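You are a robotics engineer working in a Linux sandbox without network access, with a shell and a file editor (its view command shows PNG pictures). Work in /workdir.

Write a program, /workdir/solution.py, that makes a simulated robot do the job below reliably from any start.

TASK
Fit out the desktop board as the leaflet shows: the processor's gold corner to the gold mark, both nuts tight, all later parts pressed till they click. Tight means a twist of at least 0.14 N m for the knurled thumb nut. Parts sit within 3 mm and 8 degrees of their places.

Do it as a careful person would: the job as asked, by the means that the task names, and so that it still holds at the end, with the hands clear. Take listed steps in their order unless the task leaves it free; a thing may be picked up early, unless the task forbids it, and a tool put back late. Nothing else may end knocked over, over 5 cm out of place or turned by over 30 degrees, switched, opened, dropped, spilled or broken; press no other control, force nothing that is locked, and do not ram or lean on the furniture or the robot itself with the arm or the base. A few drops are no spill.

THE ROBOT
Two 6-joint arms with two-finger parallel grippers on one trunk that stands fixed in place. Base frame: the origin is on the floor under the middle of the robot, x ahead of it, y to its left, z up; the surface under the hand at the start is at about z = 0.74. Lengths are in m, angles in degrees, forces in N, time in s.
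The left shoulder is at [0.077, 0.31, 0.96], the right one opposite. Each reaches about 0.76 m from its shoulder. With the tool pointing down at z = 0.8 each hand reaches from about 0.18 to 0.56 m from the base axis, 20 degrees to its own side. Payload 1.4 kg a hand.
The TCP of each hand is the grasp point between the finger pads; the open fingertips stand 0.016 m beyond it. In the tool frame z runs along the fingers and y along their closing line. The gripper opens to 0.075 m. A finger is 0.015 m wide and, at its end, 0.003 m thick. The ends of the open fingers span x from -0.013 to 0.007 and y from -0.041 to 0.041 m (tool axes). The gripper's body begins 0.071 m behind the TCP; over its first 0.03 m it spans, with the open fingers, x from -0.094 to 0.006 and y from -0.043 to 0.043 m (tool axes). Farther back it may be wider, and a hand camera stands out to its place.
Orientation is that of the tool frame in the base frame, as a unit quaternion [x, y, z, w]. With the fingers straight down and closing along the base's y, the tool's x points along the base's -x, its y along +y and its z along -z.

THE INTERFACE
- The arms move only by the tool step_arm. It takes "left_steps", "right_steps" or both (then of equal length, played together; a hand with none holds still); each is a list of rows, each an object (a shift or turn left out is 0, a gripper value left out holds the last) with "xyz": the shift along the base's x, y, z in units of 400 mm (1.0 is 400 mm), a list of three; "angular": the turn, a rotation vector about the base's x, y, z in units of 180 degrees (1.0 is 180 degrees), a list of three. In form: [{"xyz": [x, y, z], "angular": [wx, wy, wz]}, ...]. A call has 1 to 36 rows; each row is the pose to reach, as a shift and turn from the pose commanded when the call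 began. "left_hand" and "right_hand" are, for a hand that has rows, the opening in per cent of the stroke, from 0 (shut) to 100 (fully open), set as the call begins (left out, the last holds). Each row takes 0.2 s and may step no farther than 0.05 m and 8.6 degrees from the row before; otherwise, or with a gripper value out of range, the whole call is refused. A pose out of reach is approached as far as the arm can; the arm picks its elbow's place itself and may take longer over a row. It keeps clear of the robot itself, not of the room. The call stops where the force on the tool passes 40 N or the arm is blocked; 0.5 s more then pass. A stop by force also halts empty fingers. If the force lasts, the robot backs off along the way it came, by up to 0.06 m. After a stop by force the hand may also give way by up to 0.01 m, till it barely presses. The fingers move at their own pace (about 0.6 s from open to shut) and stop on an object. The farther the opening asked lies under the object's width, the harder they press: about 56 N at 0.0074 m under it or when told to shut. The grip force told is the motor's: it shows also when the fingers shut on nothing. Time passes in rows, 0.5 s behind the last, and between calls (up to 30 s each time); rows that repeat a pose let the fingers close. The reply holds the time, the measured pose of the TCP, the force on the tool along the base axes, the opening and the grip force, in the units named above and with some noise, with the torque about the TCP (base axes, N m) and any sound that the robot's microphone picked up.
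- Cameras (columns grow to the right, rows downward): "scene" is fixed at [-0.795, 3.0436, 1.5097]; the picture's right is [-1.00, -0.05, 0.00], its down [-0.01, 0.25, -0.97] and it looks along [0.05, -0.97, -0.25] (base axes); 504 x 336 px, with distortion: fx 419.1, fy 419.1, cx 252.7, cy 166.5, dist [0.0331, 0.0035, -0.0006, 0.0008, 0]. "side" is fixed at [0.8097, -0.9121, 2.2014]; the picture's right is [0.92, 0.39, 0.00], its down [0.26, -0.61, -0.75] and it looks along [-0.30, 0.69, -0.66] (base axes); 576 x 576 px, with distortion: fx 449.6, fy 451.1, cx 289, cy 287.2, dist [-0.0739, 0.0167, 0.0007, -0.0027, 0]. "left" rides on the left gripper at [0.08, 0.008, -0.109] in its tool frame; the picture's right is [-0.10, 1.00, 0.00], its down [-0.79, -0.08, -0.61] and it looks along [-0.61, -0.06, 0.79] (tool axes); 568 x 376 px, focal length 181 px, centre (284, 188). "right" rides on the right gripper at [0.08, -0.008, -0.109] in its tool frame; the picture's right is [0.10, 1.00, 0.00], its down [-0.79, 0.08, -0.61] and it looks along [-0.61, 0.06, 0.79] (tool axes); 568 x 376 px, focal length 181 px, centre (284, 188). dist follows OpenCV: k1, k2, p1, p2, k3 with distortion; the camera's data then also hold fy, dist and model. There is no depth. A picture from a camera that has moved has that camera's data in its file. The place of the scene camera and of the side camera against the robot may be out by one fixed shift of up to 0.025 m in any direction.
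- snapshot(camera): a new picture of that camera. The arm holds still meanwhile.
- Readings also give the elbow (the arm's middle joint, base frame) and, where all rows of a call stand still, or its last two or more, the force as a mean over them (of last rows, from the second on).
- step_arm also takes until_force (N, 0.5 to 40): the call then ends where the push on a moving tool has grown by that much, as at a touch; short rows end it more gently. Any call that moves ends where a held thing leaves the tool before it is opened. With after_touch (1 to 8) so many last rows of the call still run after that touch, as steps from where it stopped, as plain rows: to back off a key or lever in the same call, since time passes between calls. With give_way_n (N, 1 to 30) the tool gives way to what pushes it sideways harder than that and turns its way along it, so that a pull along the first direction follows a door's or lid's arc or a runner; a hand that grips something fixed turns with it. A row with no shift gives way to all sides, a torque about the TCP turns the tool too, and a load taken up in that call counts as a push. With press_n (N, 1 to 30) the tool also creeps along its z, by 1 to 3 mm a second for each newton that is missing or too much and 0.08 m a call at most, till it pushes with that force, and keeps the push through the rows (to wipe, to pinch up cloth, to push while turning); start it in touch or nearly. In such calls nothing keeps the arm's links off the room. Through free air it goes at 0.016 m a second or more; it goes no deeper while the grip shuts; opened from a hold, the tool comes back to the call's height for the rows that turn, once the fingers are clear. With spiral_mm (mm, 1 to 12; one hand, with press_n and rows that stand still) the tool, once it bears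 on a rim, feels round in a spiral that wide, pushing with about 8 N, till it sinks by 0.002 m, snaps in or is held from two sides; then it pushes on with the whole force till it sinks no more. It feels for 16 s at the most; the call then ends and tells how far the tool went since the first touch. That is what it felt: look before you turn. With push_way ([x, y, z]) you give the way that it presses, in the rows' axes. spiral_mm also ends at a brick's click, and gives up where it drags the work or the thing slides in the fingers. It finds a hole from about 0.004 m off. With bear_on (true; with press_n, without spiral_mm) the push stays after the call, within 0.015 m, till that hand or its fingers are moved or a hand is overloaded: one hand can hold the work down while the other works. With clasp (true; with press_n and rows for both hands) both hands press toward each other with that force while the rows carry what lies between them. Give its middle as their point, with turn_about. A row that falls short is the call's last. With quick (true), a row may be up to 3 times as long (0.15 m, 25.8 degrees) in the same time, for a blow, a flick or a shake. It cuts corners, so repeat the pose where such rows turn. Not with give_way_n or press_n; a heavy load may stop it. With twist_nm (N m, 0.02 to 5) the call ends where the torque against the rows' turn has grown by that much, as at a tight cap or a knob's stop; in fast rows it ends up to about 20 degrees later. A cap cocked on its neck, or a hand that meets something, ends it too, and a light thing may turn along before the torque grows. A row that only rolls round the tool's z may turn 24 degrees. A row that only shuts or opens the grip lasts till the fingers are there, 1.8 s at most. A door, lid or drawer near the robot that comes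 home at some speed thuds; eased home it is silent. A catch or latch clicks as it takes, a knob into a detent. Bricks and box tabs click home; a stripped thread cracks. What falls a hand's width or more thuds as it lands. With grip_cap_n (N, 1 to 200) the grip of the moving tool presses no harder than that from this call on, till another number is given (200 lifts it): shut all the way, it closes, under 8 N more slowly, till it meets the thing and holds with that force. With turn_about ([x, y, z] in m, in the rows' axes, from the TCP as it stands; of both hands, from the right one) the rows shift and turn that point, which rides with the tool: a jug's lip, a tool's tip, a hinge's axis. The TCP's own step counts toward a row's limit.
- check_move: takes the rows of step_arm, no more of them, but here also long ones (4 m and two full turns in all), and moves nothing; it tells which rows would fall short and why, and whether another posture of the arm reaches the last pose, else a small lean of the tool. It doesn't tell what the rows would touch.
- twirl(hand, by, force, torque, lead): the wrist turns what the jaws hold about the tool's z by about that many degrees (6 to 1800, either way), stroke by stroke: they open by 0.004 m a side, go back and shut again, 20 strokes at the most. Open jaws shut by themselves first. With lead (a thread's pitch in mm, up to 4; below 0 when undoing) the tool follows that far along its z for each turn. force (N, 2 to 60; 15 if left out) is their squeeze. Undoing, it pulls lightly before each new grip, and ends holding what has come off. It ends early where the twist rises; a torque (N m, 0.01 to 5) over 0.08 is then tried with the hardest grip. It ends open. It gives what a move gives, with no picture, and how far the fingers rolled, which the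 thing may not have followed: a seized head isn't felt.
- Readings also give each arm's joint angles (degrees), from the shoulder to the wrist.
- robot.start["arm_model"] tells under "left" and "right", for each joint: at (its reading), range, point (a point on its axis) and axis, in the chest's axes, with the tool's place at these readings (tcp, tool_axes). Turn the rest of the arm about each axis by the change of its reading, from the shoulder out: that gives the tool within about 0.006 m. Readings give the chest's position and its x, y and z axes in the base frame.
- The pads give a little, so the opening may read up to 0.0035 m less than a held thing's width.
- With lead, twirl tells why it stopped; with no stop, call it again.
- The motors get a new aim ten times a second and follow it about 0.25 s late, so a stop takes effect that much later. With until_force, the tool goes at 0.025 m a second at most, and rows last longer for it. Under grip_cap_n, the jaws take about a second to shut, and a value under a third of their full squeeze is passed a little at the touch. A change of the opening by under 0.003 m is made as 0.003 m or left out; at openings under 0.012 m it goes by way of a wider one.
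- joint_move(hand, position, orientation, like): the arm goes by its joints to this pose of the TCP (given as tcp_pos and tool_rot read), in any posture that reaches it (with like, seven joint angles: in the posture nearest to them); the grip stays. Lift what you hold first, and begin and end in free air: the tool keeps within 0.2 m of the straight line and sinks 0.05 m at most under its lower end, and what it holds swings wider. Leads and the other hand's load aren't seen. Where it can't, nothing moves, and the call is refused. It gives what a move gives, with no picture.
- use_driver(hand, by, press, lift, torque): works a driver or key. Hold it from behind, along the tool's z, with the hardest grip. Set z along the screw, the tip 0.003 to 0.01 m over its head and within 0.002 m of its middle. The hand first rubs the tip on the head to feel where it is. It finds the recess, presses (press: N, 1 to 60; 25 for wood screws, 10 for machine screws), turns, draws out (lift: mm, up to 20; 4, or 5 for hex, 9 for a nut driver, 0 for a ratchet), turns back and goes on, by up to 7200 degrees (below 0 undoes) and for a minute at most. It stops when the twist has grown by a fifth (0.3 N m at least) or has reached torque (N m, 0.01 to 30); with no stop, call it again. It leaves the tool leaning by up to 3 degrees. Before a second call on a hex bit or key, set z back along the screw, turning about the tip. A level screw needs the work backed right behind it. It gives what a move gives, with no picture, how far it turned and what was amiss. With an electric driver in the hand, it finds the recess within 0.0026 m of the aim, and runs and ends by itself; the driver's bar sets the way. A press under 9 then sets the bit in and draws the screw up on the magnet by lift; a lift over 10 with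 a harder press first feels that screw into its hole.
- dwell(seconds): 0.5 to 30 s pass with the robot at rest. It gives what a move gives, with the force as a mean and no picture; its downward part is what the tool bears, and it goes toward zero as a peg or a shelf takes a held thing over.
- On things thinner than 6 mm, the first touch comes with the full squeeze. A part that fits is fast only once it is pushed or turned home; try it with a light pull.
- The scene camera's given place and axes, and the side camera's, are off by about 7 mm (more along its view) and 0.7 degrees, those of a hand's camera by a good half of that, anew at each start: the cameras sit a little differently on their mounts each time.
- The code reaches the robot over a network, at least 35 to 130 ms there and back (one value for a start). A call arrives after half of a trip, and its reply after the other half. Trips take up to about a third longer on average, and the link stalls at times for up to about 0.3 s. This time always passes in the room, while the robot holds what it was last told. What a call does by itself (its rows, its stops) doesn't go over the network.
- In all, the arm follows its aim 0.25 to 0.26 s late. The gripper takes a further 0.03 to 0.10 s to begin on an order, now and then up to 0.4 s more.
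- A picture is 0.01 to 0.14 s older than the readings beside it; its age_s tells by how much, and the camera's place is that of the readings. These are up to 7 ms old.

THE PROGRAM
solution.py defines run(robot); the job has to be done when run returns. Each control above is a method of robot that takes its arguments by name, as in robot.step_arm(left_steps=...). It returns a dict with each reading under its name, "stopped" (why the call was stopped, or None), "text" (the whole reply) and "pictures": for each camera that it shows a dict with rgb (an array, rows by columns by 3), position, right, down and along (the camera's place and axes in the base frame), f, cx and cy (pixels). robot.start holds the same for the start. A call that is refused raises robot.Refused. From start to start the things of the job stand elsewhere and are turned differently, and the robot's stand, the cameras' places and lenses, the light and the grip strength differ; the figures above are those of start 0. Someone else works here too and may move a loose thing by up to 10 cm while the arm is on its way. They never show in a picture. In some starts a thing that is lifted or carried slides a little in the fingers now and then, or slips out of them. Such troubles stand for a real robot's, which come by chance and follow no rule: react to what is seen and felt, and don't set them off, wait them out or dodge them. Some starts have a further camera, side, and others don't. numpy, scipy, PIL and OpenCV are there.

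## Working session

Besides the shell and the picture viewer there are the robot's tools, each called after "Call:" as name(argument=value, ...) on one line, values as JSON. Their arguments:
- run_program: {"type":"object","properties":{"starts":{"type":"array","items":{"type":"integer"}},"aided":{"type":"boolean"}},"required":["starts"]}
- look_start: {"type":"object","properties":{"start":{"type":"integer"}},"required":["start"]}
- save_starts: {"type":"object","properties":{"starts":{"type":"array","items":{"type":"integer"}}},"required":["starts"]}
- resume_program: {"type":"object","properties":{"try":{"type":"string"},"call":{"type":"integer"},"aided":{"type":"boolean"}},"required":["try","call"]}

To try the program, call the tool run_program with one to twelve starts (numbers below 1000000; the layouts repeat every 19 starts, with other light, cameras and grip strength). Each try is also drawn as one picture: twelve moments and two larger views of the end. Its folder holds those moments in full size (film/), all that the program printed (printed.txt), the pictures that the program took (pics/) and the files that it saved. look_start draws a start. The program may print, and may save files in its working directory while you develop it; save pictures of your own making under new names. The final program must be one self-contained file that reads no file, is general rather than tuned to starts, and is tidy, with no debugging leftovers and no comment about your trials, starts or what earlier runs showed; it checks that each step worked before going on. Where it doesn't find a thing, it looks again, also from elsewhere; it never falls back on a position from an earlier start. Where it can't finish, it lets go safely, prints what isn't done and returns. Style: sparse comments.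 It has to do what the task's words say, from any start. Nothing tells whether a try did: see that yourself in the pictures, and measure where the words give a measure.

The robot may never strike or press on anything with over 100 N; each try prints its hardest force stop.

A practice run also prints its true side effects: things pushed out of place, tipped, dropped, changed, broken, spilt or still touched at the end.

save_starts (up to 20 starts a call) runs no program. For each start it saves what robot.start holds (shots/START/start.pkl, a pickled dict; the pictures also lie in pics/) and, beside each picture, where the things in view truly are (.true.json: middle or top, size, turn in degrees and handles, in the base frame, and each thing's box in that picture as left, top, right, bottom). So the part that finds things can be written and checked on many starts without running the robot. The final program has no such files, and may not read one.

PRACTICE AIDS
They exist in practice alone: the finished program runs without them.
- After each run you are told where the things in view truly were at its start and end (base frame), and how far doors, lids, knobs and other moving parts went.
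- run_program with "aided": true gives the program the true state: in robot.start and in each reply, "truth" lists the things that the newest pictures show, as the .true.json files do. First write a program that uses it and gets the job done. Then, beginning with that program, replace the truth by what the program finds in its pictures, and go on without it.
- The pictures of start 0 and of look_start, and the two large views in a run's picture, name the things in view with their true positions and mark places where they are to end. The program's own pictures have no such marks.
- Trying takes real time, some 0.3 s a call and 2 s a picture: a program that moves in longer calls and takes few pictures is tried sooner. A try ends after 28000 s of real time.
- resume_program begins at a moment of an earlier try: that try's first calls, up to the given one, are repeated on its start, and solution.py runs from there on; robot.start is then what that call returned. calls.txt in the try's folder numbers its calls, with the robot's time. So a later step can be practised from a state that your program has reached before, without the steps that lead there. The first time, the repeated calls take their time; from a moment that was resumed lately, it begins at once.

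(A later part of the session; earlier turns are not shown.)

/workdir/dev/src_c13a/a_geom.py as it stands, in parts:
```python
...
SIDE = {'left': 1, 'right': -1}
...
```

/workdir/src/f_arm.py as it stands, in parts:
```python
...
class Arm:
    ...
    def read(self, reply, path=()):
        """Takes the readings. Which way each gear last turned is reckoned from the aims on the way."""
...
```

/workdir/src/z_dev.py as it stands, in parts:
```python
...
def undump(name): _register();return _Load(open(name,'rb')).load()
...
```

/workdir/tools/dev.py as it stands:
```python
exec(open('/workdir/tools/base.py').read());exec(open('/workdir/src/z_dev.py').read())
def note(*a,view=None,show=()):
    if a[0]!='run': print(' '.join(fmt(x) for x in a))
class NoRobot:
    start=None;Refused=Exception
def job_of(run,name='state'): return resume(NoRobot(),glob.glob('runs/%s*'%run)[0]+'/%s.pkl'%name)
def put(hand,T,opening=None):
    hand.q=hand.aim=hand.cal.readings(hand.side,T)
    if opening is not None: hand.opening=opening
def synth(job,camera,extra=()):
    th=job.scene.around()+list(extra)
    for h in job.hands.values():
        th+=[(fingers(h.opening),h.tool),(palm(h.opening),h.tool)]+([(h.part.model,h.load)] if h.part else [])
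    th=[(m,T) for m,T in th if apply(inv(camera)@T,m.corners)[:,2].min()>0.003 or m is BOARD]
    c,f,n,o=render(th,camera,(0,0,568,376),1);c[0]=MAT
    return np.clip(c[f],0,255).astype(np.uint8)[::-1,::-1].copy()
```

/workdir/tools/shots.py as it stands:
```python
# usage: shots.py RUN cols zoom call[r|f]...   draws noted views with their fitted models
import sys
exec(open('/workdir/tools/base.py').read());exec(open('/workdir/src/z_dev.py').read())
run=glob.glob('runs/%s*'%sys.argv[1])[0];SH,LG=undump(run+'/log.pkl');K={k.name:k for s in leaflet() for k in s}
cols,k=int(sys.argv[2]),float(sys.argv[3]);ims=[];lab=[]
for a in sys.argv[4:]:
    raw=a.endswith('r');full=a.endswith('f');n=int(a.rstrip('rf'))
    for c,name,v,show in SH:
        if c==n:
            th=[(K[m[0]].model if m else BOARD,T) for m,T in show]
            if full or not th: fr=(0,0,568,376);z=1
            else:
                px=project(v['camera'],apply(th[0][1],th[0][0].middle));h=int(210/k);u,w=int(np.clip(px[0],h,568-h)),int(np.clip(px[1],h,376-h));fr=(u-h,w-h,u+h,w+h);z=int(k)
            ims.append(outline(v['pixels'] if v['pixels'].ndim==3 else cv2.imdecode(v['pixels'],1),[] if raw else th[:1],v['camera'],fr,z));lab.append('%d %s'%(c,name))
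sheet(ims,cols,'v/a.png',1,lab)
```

Call:
run_program(starts=[19,23,24,30])

```text
start 19: the program ran to its end; ended at 426 s after 169 calls; force stops 0; side effects: none; picture: runs/036_start19/film.png
truly, at the start (base frame, m): desktop processor middle [0.407, -0.19, 0.756], turned -89.0 degrees; socket frame middle [0.417, -0.317, 0.757], turned -89.0 degrees; finned cooler middle [0.392, -0.056, 0.757], turned -97.0 degrees; knurled thumb nut middle [0.735, -0.017, 0.752], turned -45.0 degrees; knurled thumb nut middle [0.62, -0.183, 0.752], turned -167.0 degrees; cooler fan middle [0.595, -0.271, 0.747], turned 56.0 degrees; red memory stick middle [0.435, 0.401, 0.763], turned -91.0 degrees; red memory stick middle [0.435, 0.355, 0.763], turned -91.0 degrees; stick drive middle [0.488, -0.204, 0.755], turned -89.0 degrees; drive heat sink middle [0.493, -0.314, 0.758], turned -89.0 degrees; long heat sink middle [0.702, -0.184, 0.747], turned 73.0 degrees; long heat sink middle [0.376, 0.062, 0.747], turned 50.0 degrees; square heat sink middle [0.712, 0.308, 0.747], turned 173.0 degrees; twin fan video card middle [0.647, 0.318, 0.781], turned -91.0 degrees; fast network card middle [0.44, 0.233, 0.75], turned -141.0 degrees; wireless module middle [0.422, 0.147, 0.747], turned 1.0 degrees
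truly, at the end (base frame, m): desktop processor middle [0.407, -0.19, 0.756], turned -89.0 degrees; socket frame middle [0.417, -0.317, 0.757], turned -89.0 degrees; finned cooler middle [0.392, -0.057, 0.757], turned -97.0 degrees; knurled thumb nut middle [0.735, -0.017, 0.752], turned -45.0 degrees; knurled thumb nut middle [0.662, -0.221, 0.752], turned -165.0 degrees; cooler fan middle [0.595, -0.271, 0.747], turned 56.0 degrees; red memory stick middle [0.456, 0.391, 0.763], turned -89.0 degrees; red memory stick middle [0.457, 0.345, 0.763], turned -89.0 degrees; stick drive middle [0.488, -0.204, 0.755], turned -89.0 degrees; drive heat sink middle [0.493, -0.314, 0.758], turned -89.0 degrees; long heat sink middle [0.702, -0.184, 0.747], turned 73.0 degrees; long heat sink middle [0.376, 0.062, 0.747], turned 50.0 degrees; square heat sink middle [0.716, 0.31, 0.748], turned 180.0 degrees; twin fan video card middle [0.662, -0.018, 0.791], turned -90.0 degrees; fast network card middle [0.328, -0.009, 0.748], turned 88.0 degrees; wireless module middle [0.422, 0.147, 0.747], turned 1.0 degrees
Trouble with the network card: there is no way to get the network card to its place
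NETW:55 vide:55

start 23: the program ran to its end; ended at 417 s after 208 calls; force stops 0; side effects: none; picture: runs/036_start23/film.png
truly, at the start (base frame, m): desktop processor middle [0.328, -0.268, 0.756], turned -91.0 degrees; socket frame middle [0.334, -0.395, 0.757], turned -91.0 degrees; finned cooler middle [0.517, -0.298, 0.757], turned -89.0 degrees; knurled thumb nut middle [0.361, -0.086, 0.752], turned 55.0 degrees; knurled thumb nut middle [0.429, -0.184, 0.752], turned -23.0 degrees; cooler fan middle [0.607, -0.365, 0.747], turned 58.0 degrees; red memory stick middle [0.388, 0.341, 0.763], turned -90.0 degrees; red memory stick middle [0.388, 0.295, 0.763], turned -90.0 degrees; stick drive middle [0.408, -0.284, 0.755], turned -91.0 degrees; drive heat sink middle [0.41, -0.394, 0.758], turned -91.0 degrees; long heat sink middle [0.634, -0.234, 0.747], turned 174.0 degrees; long heat sink middle [0.29, 0.264, 0.75], turned -82.0 degrees; square heat sink middle [0.497, 0.352, 0.752], turned -13.0 degrees; twin fan video card middle [0.601, 0.261, 0.781], turned -90.0 degrees; fast network card middle [0.321, 0.142, 0.745], turned -165.0 degrees; wireless module middle [0.339, 0.033, 0.744], turned 135.0 degrees
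truly, at the end (base frame, m): desktop processor middle [0.328, -0.268, 0.756], turned -91.0 degrees; socket frame middle [0.334, -0.395, 0.757], turned -91.0 degrees; finned cooler middle [0.517, -0.298, 0.757], turned -89.0 degrees; knurled thumb nut middle [0.33, -0.101, 0.749], turned 171.0 degrees; knurled thumb nut middle [0.429, -0.184, 0.752], turned -23.0 degrees; cooler fan middle [0.607, -0.365, 0.747], turned 58.0 degrees; red memory stick middle [0.394, 0.341, 0.763], turned -90.0 degrees; red memory stick middle [0.394, 0.295, 0.763], turned -90.0 degrees; stick drive middle [0.408, -0.284, 0.755], turned -91.0 degrees; drive heat sink middle [0.41, -0.394, 0.758], turned -91.0 degrees; long heat sink middle [0.634, -0.234, 0.747], turned 174.0 degrees; long heat sink middle [0.292, 0.264, 0.747], turned -82.0 degrees; square heat sink middle [0.504, 0.351, 0.752], turned -14.0 degrees; twin fan video card middle [0.612, -0.069, 0.791], turned -90.0 degrees; fast network card middle [0.376, -0.179, 0.756], turned -92.0 degrees; wireless module middle [0.339, 0.033, 0.744], turned 135.0 degrees
Trouble with the network card: there is no way to get the network card to its place
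NETW:72 vide:97

start 24: the program ran to its end; ended at 467 s after 198 calls; force stops 0; side effects: none; picture: runs/036_start24/film.png
truly, at the start (base frame, m): desktop processor middle [0.42, -0.32, 0.756], turned -103.0 degrees; socket frame middle [0.398, -0.445, 0.757], turned -103.0 degrees; finned cooler middle [0.59, -0.433, 0.757], turned 91.0 degrees; knurled thumb nut middle [0.641, -0.228, 0.752], turned 175.0 degrees; knurled thumb nut middle [0.509, -0.238, 0.752], turned -97.0 degrees; cooler fan middle [0.656, -0.292, 0.747], turned 92.0 degrees; red memory stick middle [0.438, 0.294, 0.763], turned -95.0 degrees; red memory stick middle [0.434, 0.248, 0.763], turned -95.0 degrees; stick drive middle [0.495, -0.353, 0.755], turned -103.0 degrees; drive heat sink middle [0.472, -0.461, 0.758], turned -103.0 degrees; long heat sink middle [0.73, -0.439, 0.747], turned -24.0 degrees; long heat sink middle [0.349, 0.17, 0.752], turned 102.0 degrees; square heat sink middle [0.602, 0.283, 0.752], turned -18.0 degrees; twin fan video card middle [0.643, 0.197, 0.781], turned -95.0 degrees; fast network card middle [0.365, -0.031, 0.745], turned 127.0 degrees; wireless module middle [0.529, 0.22, 0.749], turned 138.0 degrees
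truly, at the end (base frame, m): desktop processor middle [0.42, -0.32, 0.756], turned -103.0 degrees; socket frame middle [0.398, -0.445, 0.757], turned -103.0 degrees; finned cooler middle [0.59, -0.433, 0.757], turned 91.0 degrees; knurled thumb nut middle [0.641, -0.228, 0.752], turned 175.0 degrees; knurled thumb nut middle [0.509, -0.238, 0.752], turned -97.0 degrees; cooler fan middle [0.656, -0.292, 0.747], turned 92.0 degrees; red memory stick middle [0.439, 0.293, 0.763], turned -95.0 degrees; red memory stick middle [0.435, 0.248, 0.763], turned -95.0 degrees; stick drive middle [0.495, -0.353, 0.755], turned -103.0 degrees; drive heat sink middle [0.472, -0.461, 0.758], turned -103.0 degrees; long heat sink middle [0.73, -0.439, 0.747], turned -24.0 degrees; long heat sink middle [0.351, 0.169, 0.752], turned 103.0 degrees; square heat sink middle [0.604, 0.283, 0.752], turned -18.0 degrees; twin fan video card middle [0.662, -0.119, 0.791], turned -90.0 degrees; fast network card middle [0.609, -0.158, 0.783], turned -90.0 degrees; security module middle [0.397, -0.098, 0.744], turned -141.0 degrees
netw:101 vide:55

start 30: the program ran to its end; ended at 529 s after 225 calls; force stops 0; side effects: none; picture: runs/036_start30/film.png
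truly, at the start (base frame, m): desktop processor middle [0.445, -0.26, 0.756], turned -95.0 degrees; socket frame middle [0.442, -0.387, 0.757], turned -95.0 degrees; finned cooler middle [0.63, -0.323, 0.757], turned -79.0 degrees; knurled thumb nut middle [0.704, -0.344, 0.752], turned 133.0 degrees; knurled thumb nut middle [0.421, 0.001, 0.752], turned -137.0 degrees; cooler fan middle [0.787, -0.341, 0.747], turned 80.0 degrees; red memory stick middle [0.488, 0.341, 0.763], turned -90.0 degrees; red memory stick middle [0.488, 0.295, 0.763], turned -90.0 degrees; stick drive middle [0.524, -0.283, 0.755], turned -95.0 degrees; drive heat sink middle [0.517, -0.393, 0.758], turned -95.0 degrees; long heat sink middle [0.618, -0.446, 0.747], turned -163.0 degrees; long heat sink middle [0.381, 0.265, 0.747], turned -114.0 degrees; square heat sink middle [0.428, 0.09, 0.747], turned -81.0 degrees; twin fan video card middle [0.701, 0.261, 0.781], turned -90.0 degrees; fast network card middle [0.532, 0.15, 0.748], turned 141.0 degrees; wireless module middle [0.602, 0.126, 0.749], turned 77.0 degrees
truly, at the end (base frame, m): desktop processor middle [0.445, -0.26, 0.756], turned -95.0 degrees; socket frame middle [0.442, -0.387, 0.757], turned -95.0 degrees; finned cooler middle [0.63, -0.323, 0.757], turned -79.0 degrees; knurled thumb nut middle [0.704, -0.344, 0.752], turned 133.0 degrees; knurled thumb nut middle [0.421, 0.001, 0.752], turned -137.0 degrees; cooler fan middle [0.787, -0.341, 0.747], turned 80.0 degrees; red memory stick middle [0.497, 0.34, 0.763], turned -89.0 degrees; red memory stick middle [0.498, 0.293, 0.763], turned -89.0 degrees; stick drive middle [0.524, -0.283, 0.755], turned -95.0 degrees; drive heat sink middle [0.517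, -0.393, 0.758], turned -95.0 degrees; long heat sink middle [0.618, -0.446, 0.747], turned -163.0 degrees; long heat sink middle [0.381, 0.265, 0.747], turned -114.0 degrees; square heat sink middle [0.428, 0.09, 0.747], turned -81.0 degrees; twin fan video card middle [0.712, -0.069, 0.791], turned -90.0 degrees; fast network card middle [0.659, -0.108, 0.783], turned -89.0 degrees; wireless module middle [0.602, 0.126, 0.749], turned 77.0 degrees
netw:79 vide:109
```

```bash
cd /workdir; cat > b.sh <<'E'
#!/bin/sh
# b.sh RUN from to : brief notes
awk -v a=${2:-0} -v b=${3:-99999} '$1+0>=a && $1+0<=b || !($1+0)' runs/$1*/notes.txt | sed -E 's/^([0-9]+) [0-9]+s /\1 /' | grep -v -E "^[0-9]+ (board|line up|push|watch|saved|stroke |sight|stock)" | uniq | sed -E 's/ y\[[^]]*\]//g; s/\[ +/[/g; s/ +/ /g; s/\((left|right) hand\): the force on the tool passed its limit//; s/\(the readings are from after the stop\)//; s/out of reach, approached as far as the arm can//' | awk '{k=$2; if(k=="in"){printf "%s ih%s ", $1,$4; next} if(k=="again"){printf "%s ag%s ",$1,$3; next} if(k=="arrive"){printf "%s%s%s ",$3,$4,$5; next} print}' | cut -c1-240
E
./b.sh 036_start19 30 92; echo; ./b.sh 036_start23 30 112
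```

```text
55 ===== network card 0
58 examine network card ((0.88 0.77 0.87) (0.74 0.46 0.78)) at[467 221 754] z[-0.61 0.77 0.18]
58 plan 5.58 True
58 pick network card left at[438 240 768] z[0.24 -0.44 -0.87] 69.0mm 75.0mm 28.0mm
61 ag0.80/0.67/1.0! [-0.6-1.9-0.9]mm 64 ag0.61/0.70/1.0! [-1.1-0.4-0.3]mm 66 shut 68.4mm [69.]mm 56
68 ih0.59/0.75/1.0 68 next [inf] 4.40 True
70 ih0.61/0.76/1.0 70 hand over left at[356 22 857] z[-0.5 -0.61 -0.62] at[375 -17 870] z[0.23 0.65 -0.72] 1.2mm 20.0mm [6.4]mm
72 ag0.60/0.59/0.8 [-2.1-0.9-0.4]mm 75 ag0.61/0.59/0.8 [-1.8-0.4-0.7]mm 78 ag0.59/0.64/0.8 [-0.10.10.2]mm 80 shut 0.4mm [1.2]mm 56
84 ih0.55/0.77/1.0 84 next [inf] 6.82 True
86 ih0.60/0.79/1.0 86 hand over left at[356 23 855] z[-0.5 -0.6 -0.62] at[366 -22 852] z[0.23 0.66 -0.72] 1.2mm 16.0mm [3.7]mm
88 ag0.66/0.67/0.7 [-4.8-2.1-0.1]mm 91 ag0.59/0.61/0.7 [-0.90.40.2]mm  try: job.fit_part(part)
 ~~~~~~~~~~~~^^^^^^
 File "solution.py", line 2873, in fit_part
 self.free_hands()
 ~~~~~~~~~~~~~~~^^
 File "solution.py", line 2846, in free_hands
 self.lay_down(hand)
 ~~~~~~~~~~~~~^^^^^^
 File "solution.py", line 2559, in lay_down
 usual, others = [np.vstack([kind.lying(rest, yaws, spots).reshape(-1, 4, 4) for rest in rests]) for rests in (kind.rests, RESTS)]
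 ~~~~~~~~~~^^^^^^^^^^^^^^^^^^^
 File "solution.py", line 1353, in lying
 R = self.rests[rest]
 ~~~~~~~~~~^^^^^^
KeyError: 'left'


35 ===== network card 0
37 examine network card ((1.00 0.96 0.91) (0.74 0.56 0.81)) at[340 120 753] z[-0.26 0.97 -0.01]
37 plan 5.66 True
37 pick network card left at[285 149 763] z[-0.13 0.05 -0.99] 1.2mm 17.2mm 20.0mm
40 ag0.93/0.98/0.9 [4.4-4.-8.9]mm 43 ag0.98/0.96/0.9 [4.1-3.-8.5]mm 46 ag0.96/0.95/0.9 [3.7-3.-7.8]mm 51 examine network card ((0.97 0.95 0.85) (0.63 0.47 0.77)) at[341 120 752] z[-0.28 0.96 -0. ]
51 plan 5.76 True
51 pick network card left at[287 142 763] z[0.06 -0.51 -0.86] 1.2mm 17.2mm 20.0mm
54 ag0.95/0.92/1.0 [-5.4-1.7-6.6]mm 57 ag0.97/0.88/1.0 [-4.9-1.8-6.3]mm 60 ag1.00/0.93/1.0 [-2.6-2.7-7. 65 examine network card ((0.98 0.98 0.82) (0.79 0.98 0.59) (0.75 0.49 0.76)) at[346 115 752] z[-0.28 0.96 0.01]
65 plan 6.40 True
65 pick network card left at[328 136 763] z[-0.16 0.14 -0.98] 69.0mm 75.0mm 20.0mm
68 ag0.92/0.97/1.0 [2.90.8-0.5]mm 71 ag0.89/0.94/1.0 [1.8-1.8-0.9]mm 74 ag0.93/0.98/1.0 [1.3-0.7-0.2]mm 76 shut 68.3mm [69.]mm 50
78 ih0.84/0.78/1.0 78 next [inf] 3.97 True
80 ih0.83/0.90/1.0 80 hand over left at[317 19 883] z[-0.45 -0.73 -0.51] at[312 4 884] z[0.25 0.56 -0.79] 2.0mm 54.0mm [11.3]mm
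83 ag0.83/0.84/0.9! [6.70.7-8.7]mm 86 ag0.79/0.80/0.9! 91 ih0.82/0.91/1.0 91 next [inf] 3.65 True
93 ih0.83/0.91/1.0 93 hand over left at[390 -73 858] z[-0.17 -0.71 -0.68] at[378 -96 863] z[0.14 0.77 -0.62] 2.0mm 30.0mm [7.2]mm
95 ag0.37/0.52/0.9 99 ih0.83/0.90/1.0 99 next [inf] 3.93 True
101 ih0.83/0.87/1.0 101 hand over left at[387 -70 855] z[-0.18 -0.7 -0.69] at[359 -84 854] z[0.04 0.79 -0.62] 2.0mm 28.0mm [8.3]mm
103 ag0.36/0.56/0.8 107 ih0.84/0.86/1.0 107 next [inf] 4.30 True
107 STUCK there is no way to get the network card to its place
107 EXC in whole
 try: job.fit_part(part)
 ~~~~~~~~~~~~^^^^^^
 File "solution.py", line 2873, in fit_part
 self.free_hands()
 ~~~~~~~~~~~~~~~^^
 File "solution.py", line 2846, in free_hands
 self.lay_down(hand)
 ~~~~~~~~~~~~~^^^^^^
 File "solution.py", line 2559, in lay_down
 usual, others = [np.vstack([kind.lying(rest, yaws, spots).reshape(-1, 4, 4) for rest in rests]) for rests in (kind.rests, RESTS)]
 ~~~~~~~~~~^^^^^^^^^^^^^^^^^^^
 File "solution.py", line 1353, in lying
 R = self.rests[rest]
 ~~~~~~~~~~^^^^^^
KeyError: 'left'

107 FAILED network card
108 DROPPED KeyError('left')
109 ===== video card 0
111 examine video card ((0.92 0.80 1)) at[610 256 745] z[-0.01 -0.01 1. ]
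111 plan 8.04 True
111 pick video card left at[600 268 810] z[0.19 -0.5 -0.85] 22.8mm 38.8mm 24.2mm
```

```bash
cd /workdir; grep -h " shut " runs/036*/notes.txt | grep -E "\[1.2\]|\[2.\]" | cut -d' ' -f3-6 | tr '\n' ';'; echo; python3 - <<'E'
exec(open('/workdir/tools/dev.py').read())
v=[]
for run in glob.glob('runs/036*'):
    SH,LG=undump(run+'/log.pkl')
    for n,name,kw,r in LG:
        for s in SIDE:
            if r.get(s+'_grip_width',1)<.0012: v.append((round(r[s+'_grip_width']*1e4),round(r[s+'_finger_force']/8)*8))
import collections;print(sorted(collections.Counter(v).items()))
E
grep -E "^(8[0-9]|4[0-7]) .*!!" runs/036_start23/notes.txt | cut -c1-200; python3 tools/shots.py 036_start23 3 2 83 86 95 103 93; 
```

```text
shut 0.4mm [1.2]mm 56;shut 0.4mm [1.2]mm 54;shut 0.4mm [1.2]mm 54;shut 0.8mm [1.2]mm 56;shut 1.0mm [1.2]mm 50;shut 1.0mm [1.2]mm 59;shut 1.0mm [1.2]mm 52;shut 1.0mm [1.2]mm 52;
[((4, 56), 3), ((5, 48), 14), ((5, 56), 1), ((8, 56), 17), ((10, 48), 57), ((10, 56), 29)]
```

View /workdir/v/a.png

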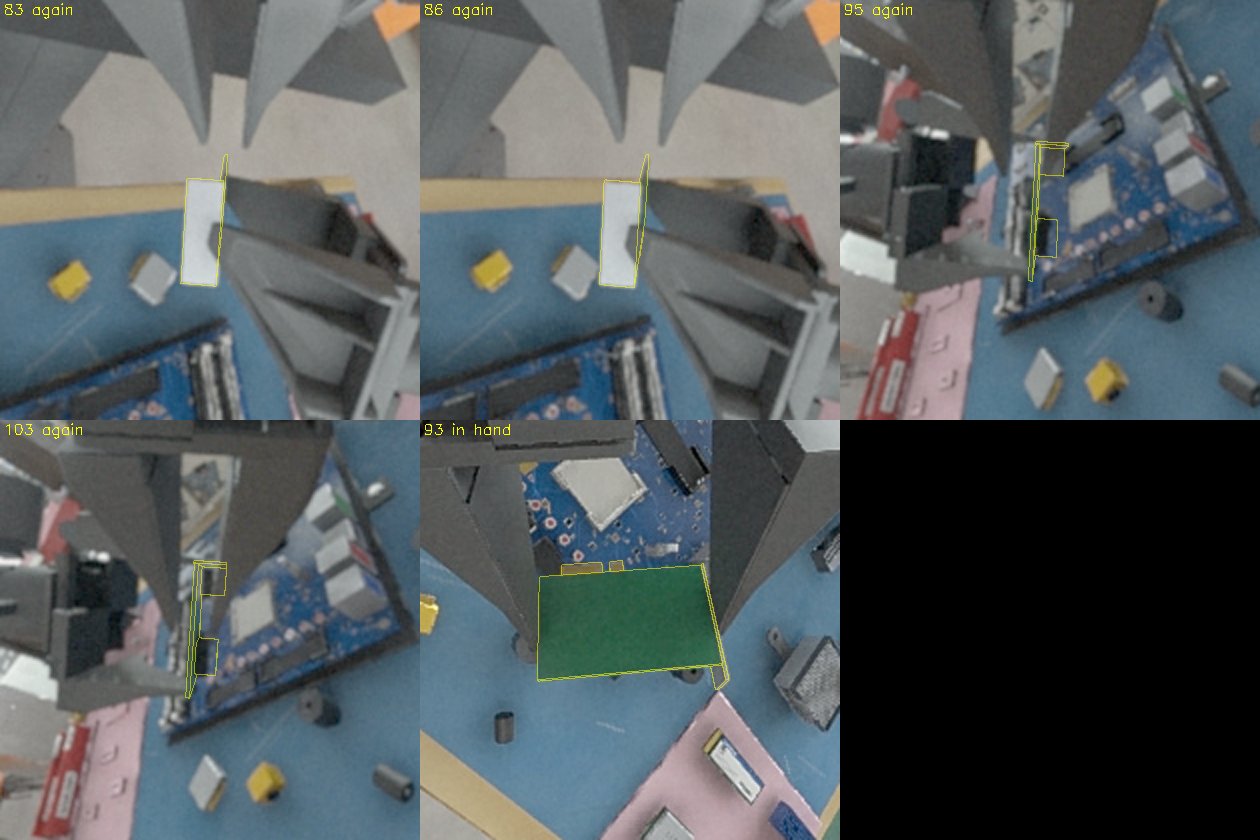

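```bash
cd /workdir && wc -l src/*.py && cat mk.sh && cat x9.py x11.py
```

```text
   160 src/a_geom.py
   131 src/b_render.py
   185 src/c_models.py
   156 src/d_track.py
   158 src/e_calib.py
   103 src/f_arm.py
    93 src/g_terrain.py
   208 src/h_find.py
   115 src/h_seek.py
    86 src/i_kinds.py
   182 src/j_scene.py
   111 src/k_grasp.py
   165 src/l_plan.py
   245 src/m_hand.py
   275 src/n_look.py
   201 src/o_pick.py
   204 src/p_seat.py
   124 src/q_job.py
   104 src/z_dev.py
  3006 total
#!/bin/sh
cd /workdir; cat src/[a-z]_*.py "$@" > solution.py; python3 -m py_compile solution.py
def run(robot):
    job=begin(robot)
    guard(job,lambda:(job.survey(),save(job,'after_survey'),whole(job)))
def run(robot):
    job=begin(robot)
    guard(job,lambda:(job.survey(),save(job,'after_survey'),whole(job,('video','network'))))
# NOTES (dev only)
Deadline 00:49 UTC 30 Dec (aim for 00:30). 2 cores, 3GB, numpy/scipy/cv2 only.
```

```bash
cd /workdir && cat src/q_job.py && cat src/z_dev.py
```

```text
# ---------------------------------------------------------------- the job

class Job(Fitter):
    def fetch(self, part):
        """Picks a part up. Tells the hand that holds it."""
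        for _ in range(5):
            self.locate(part)
            hand = self.pick(part, self.planner(part))
            if hand:
                return hand
        part.decoys.append(part.middle)
        part.lose(part.middle)
        raise Stuck('the %s could not be picked up' % part.kind.name)

    def arrange(self, hand):
        """Passes the part on till a hand can seat it. Tells that hand, the seat that it can reach, and the terrain."""
        part, misses = hand.part, 0
        planner = self.planner(part)
        for _ in range(6):
            self.in_hand(hand, [hand.look()], self.scene.around())
            cost, twin = self.seating(hand, planner.seats, planner.terrain)
            step = planner.best({hand.side: (hand.grasp, np.zeros(1), cost)})
            note('next', cost, step.cost, step.taker is not None)
            if step.side is None or misses > 2:
                break
            if step.taker is None:
                return hand, part.seat @ part.kind.twins[twin], planner.terrain
            if self.hand_over(hand, step, planner.terrain):
                hand = hand.other
            else:
                planner.grasps.shun(step.taker.G[0])
                planner, misses = self.planner(part), misses + 1
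        raise Stuck('there is no way to get the %s to its place' % part.kind.name)

    def insert(self, part):
        """Brings a part into its seat and lets go of it."""
        hand = self.fetch(part)
        for offsets in np.split(SEARCH, 3):
            hand, seat, terrain = self.arrange(hand)
            if self.seat(hand, seat, terrain, offsets):
                if not part.fast and self.sits(part, hand.look()):
                    part.fast = not part.kind.clicks and not part.kind.stop
                return
        self.grasps(part.kind).shun(hand.grasp.G[0])
        raise Stuck('the %s does not go into its place' % part.kind.name)

    def waits(self, part):
        """Whether a nut is run down and has to wait for the other one, so that the cooler stays level."""
        fellows = [p for p in self.scene.parts if p.kind is part.kind and p.state != 'seated']
        return part.state == 'seated' and part.turns > LOOSE_TURNS and bool(fellows)

    def fasten(self, part):
        if part.kind.stop:
            alone = any(p.kind is part.kind and p.state != 'seated' for p in self.scene.parts)
            return self.screw(part, LOOSE_TURNS if alone else MOST_TURNS)
        for _ in range(2):
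            hand = self.press_home(part)
            if part.fast or not self.sits(part, hand.look()):
                return
        part.state = 'astray'

    def free_hands(self):
        for hand in self.hands.values():
            try:
                if hand.part is not None:
                    self.lay_down(hand)
            except Slipped:
                self.mislay(hand)

    def mislay(self, hand):
        """Gives up a part that has left the fingers."""
        part, place = hand.part, apply(hand.load, hand.part.model.middle)
        note('SLIP', part.kind.name, hand.load)
        hand.part = None
        part.lose(np.r_[place[:2], TABLE_Z + 0.01])
        hand.glide(shifted(hand.tool, 0.02 * Z))

    def fit_part(self, part):
        """Some tries to bring a part into its seat and make it fast."""
        for _ in range(3):
            if part.fast or self.waits(part):
                return
            try:
                if part.state != 'seated':
                    self.insert(part)
                if part.state == 'seated' and not part.fast:
                    self.fasten(part)
            except Slipped as slip:
                self.mislay(slip.hand)
            except Exception as trouble:
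                note('STUCK', trouble if isinstance(trouble, Stuck) else traceback.format_exc()[-700:])
                print('Trouble with the %s: %s' % (part.kind.name, trouble))
                self.free_hands()

    def work(self):
        self.survey()
        for step in self.steps:
            parts = [part for part in self.scene.parts if part.kind in step]
            for part in parts * 3:
                self.fit_part(part)
            if not all(part.fast for part in parts):
                raise Stuck('a step of the leaflet could not be finished')

    def withdraw(self):
        """Lets go of everything and takes the hands out of the way."""
        for hand in self.hands.values():
            try:
                self.free_hands()
                hand.park(self.scene.terrain() if self.scene else Terrain([], 0.83))
            except Exception as trouble:
                print('The %s hand stays where it is: %s' % (hand.side, trouble))


def run(robot):
    job = Job(robot)
    try:
        job.work()
    except Exception as trouble:
        print('Stopped:', trouble)
    job.withdraw()
    undone = [part.kind.name for part in job.scene.parts if not part.fast] if job.scene else ['everything']
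    print('Not done: ' + ', '.join(undone) if undone else 'The board is fitted out.')

import pickle, time, os, traceback
np.set_printoptions(precision=2, suppress=True, linewidth=170)
class Budget(BaseException): pass
LIMIT = []; LOG = []; NOW = [0, 0]; SHOTS = []
class Spy:
    def __init__(s, robot, n=0): s._r, s.start, s.Refused, s.n = robot, robot.start, robot.Refused, n
    def __getattr__(s, name):
        def call(**kw):
            s.n += 1
            if LIMIT and s.n > LIMIT[0]: LIMIT.clear(); s.n -= 1; raise Budget()
            r = getattr(s._r, name)(**kw)
            NOW[:] = s.n, r.get('t', NOW[1])
            t = ' | '.join(x for x in extra(r).split(' | ') if 'allow a turn' not in x and 'so far' not in x).replace('; the commanded pose is now the measured one','') if name != 'snapshot' else ''
            if t: note('!!', t[:300])
            LOG.append((s.n, name, {k: v for k, v in kw.items() if 'steps' not in k}, {k: v for k, v in r.items() if k != 'pictures'}))
            return r
        return call
    def __reduce__(s): return (int, (s.n,))
def extra(r):
    return ' | '.join(l for l in r['text'].split('\n') if not re.match(r'(t:|chest|(left|right)[_ ](tcp_pos|tool_rot|ft_|grip_w|finger_f|joint|elbow|mean))', l))
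def plain(o): return {k: v for k, v in o.__dict__.items()}
import sys,types
def _register():
    m=sys.modules['sol']=types.ModuleType('sol');m.__dict__.update(globals())
    for c in list(globals().values()):
        if isinstance(c,type) and c.__module__==__name__: c.__module__='sol'
        if isinstance(c,types.FunctionType) and c.__module__==__name__: c.__module__='sol'
def dump(o,name): _register();pickle.dump(o,open(name,'wb'))
class _Load(pickle.Unpickler):
    def find_class(s,m,n): return globals()[n] if m in('sol','__main__') and n in globals() else super().find_class(m,n)
def undump(name): _register();return _Load(open(name,'rb')).load()
def mmdeg(d): return np.r_[d[:3]*1e3,d[3:]/DEG]

def fmt(a):
    if isinstance(a,list) and a and isinstance(a[0],float): return ' '.join('%.1f'%x for x in a)+';'
    if isinstance(a,(list,tuple)): return '('+' '.join(fmt(x) for x in a)+')'
    if isinstance(a,np.ndarray):
        if a.shape==(4,4): return 'at%s z%s y%s'%((a[:3,3]*1e3).round().astype(int),a[:3,2].round(2),a[:3,1].round(2))
        if a.shape==(6,) and a.dtype.kind=='i': return ''.join('+' if x>0 else '-' for x in a)
        if a.shape==(6,): return str(mmdeg(a).round(1))
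        return str((a*1e3).round(1))+'mm' if a.dtype.kind=='f' and abs(a).max()<.09 else str(a.round(2))
    if isinstance(a,(float,np.floating)): return '%.1fmm'%(a*1e3) if 0<abs(a)<.09 else '%.2f'%a if abs(a)<20 else '%.0f'%a
    return str(a)
RUNS=[]
def note(*a,view=None,show=()):
    if a[0]=='run': return RUNS.append(a[1:])
    open('notes.txt','a').write('%d %.0fs '%tuple(NOW)+' '.join(fmt(x) for x in a)+'\n')
    if view is not None: SHOTS.append((NOW[0],a[0],dict(plain(view),hand=None,backdrop=None,strange=None,blocked=None,pixels=cv2.imencode('.jpg',view.pixels,[1,96,cv2.IMWRITE_JPEG_SAMPLING_FACTOR,cv2.IMWRITE_JPEG_SAMPLING_FACTOR_444])[1]),[([k.name for k in JOB[0].kinds if k.model is m],T) for m,T in show]))
JOB=[]
def save(job,name='state',logs=True):
    lib=job.library;job.library={}
    for v in job.scene.views if job.scene else []: v.backdrop=v.strange=None
    views=job.scene.views if job.scene and not logs else None
    if views: job.scene.views=[]
    dump(job,name+'.pkl');job.library=lib
    if views: job.scene.views=views
    if logs: dump((SHOTS,LOG),'log.pkl');dump(RUNS,'runs.pkl')
    note('saved',name,'cpu %.0f'%time.process_time())
def resume(robot,path):
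    KINDS=leaflet();job=undump(path);spy=Spy(robot,job.hands['left'].robot);JOB[:]=[job]
    for h in job.hands.values(): h.robot=spy
    for k in job.kinds:
        new=[n for st in KINDS for n in st if n.name==k.name][0];k.__dict__.update(new.__dict__)
    for p in job.scene.parts: p.model=p.kind.model
    return job
def begin(robot):
    job=Job(Spy(robot));JOB[:]=[job];return job
def shot(view,name): cv2.imwrite(name+'.png',view.pixels[::-1,::-1,::-1])

def guard(job,f):
    import traceback
    try: f()
    except Exception as e: note('EXC',traceback.format_exc()[-500:] if not isinstance(e,Stuck) else repr(e));print('EXC',repr(e)[:200],NOW)
    save(job)
def nth(job,name,k):
    kind=[q for q in job.kinds if q.name==name][0];return [p for p in job.scene.parts if p.kind is kind][k]

def whole(job,names=None,skip=(),budget=230):
    res=[]
    for step in job.steps:
        parts=[p for p in job.scene.parts if p.kind in step]
        for part in parts+parts[:1]*bool(step[0].stop):
            kind=part.kind;k=[p for p in parts if p.kind is kind].index(part)
            if names and not any(kind.name.startswith(n) for n in names) and part.state!='seated':
                job.scene.walls.append((kind.model,job.scene.board@part.seat));continue
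            if part.fast or kind.name in skip: continue
            note('=====',kind.name,k);t=NOW[0];LIMIT[:]=[t+budget+(160 if kind.stop else 0)]
            try: job.fit_part(part)
            except (Exception,Budget) as e: note('EXC',traceback.format_exc()[-600:] if not isinstance(e,(Stuck,Budget)) else repr(e))
            LIMIT.clear();ok=part.fast or job.waits(part);res.append('%s:%d'%(kind.name[:4] if ok else kind.name[:4].upper(),NOW[0]-t))
            if not ok:
                note('FAILED',kind.name)
                for h in job.hands.values():
                    if h.part is not None:
                        try: h.glide(shifted(h.tool,.02*Z));job.lay_down(h)
                        except Exception as e:
                            note('DROPPED',repr(e))
                            if h.part is not None: h.part.lose(None);h.part=None
                            h.grip(.075)
                if kind.name=='cooler': skip=skip+('thumb nut','fan')
                if kind.name=='thumb nut': skip=skip+('thumb nut',)
            save(job,'after_'+kind.name.replace(' ','_')+str(k or ''),False)
    job.withdraw();note('RESULT',' '.join(res));print(' '.join(res));save(job)
```

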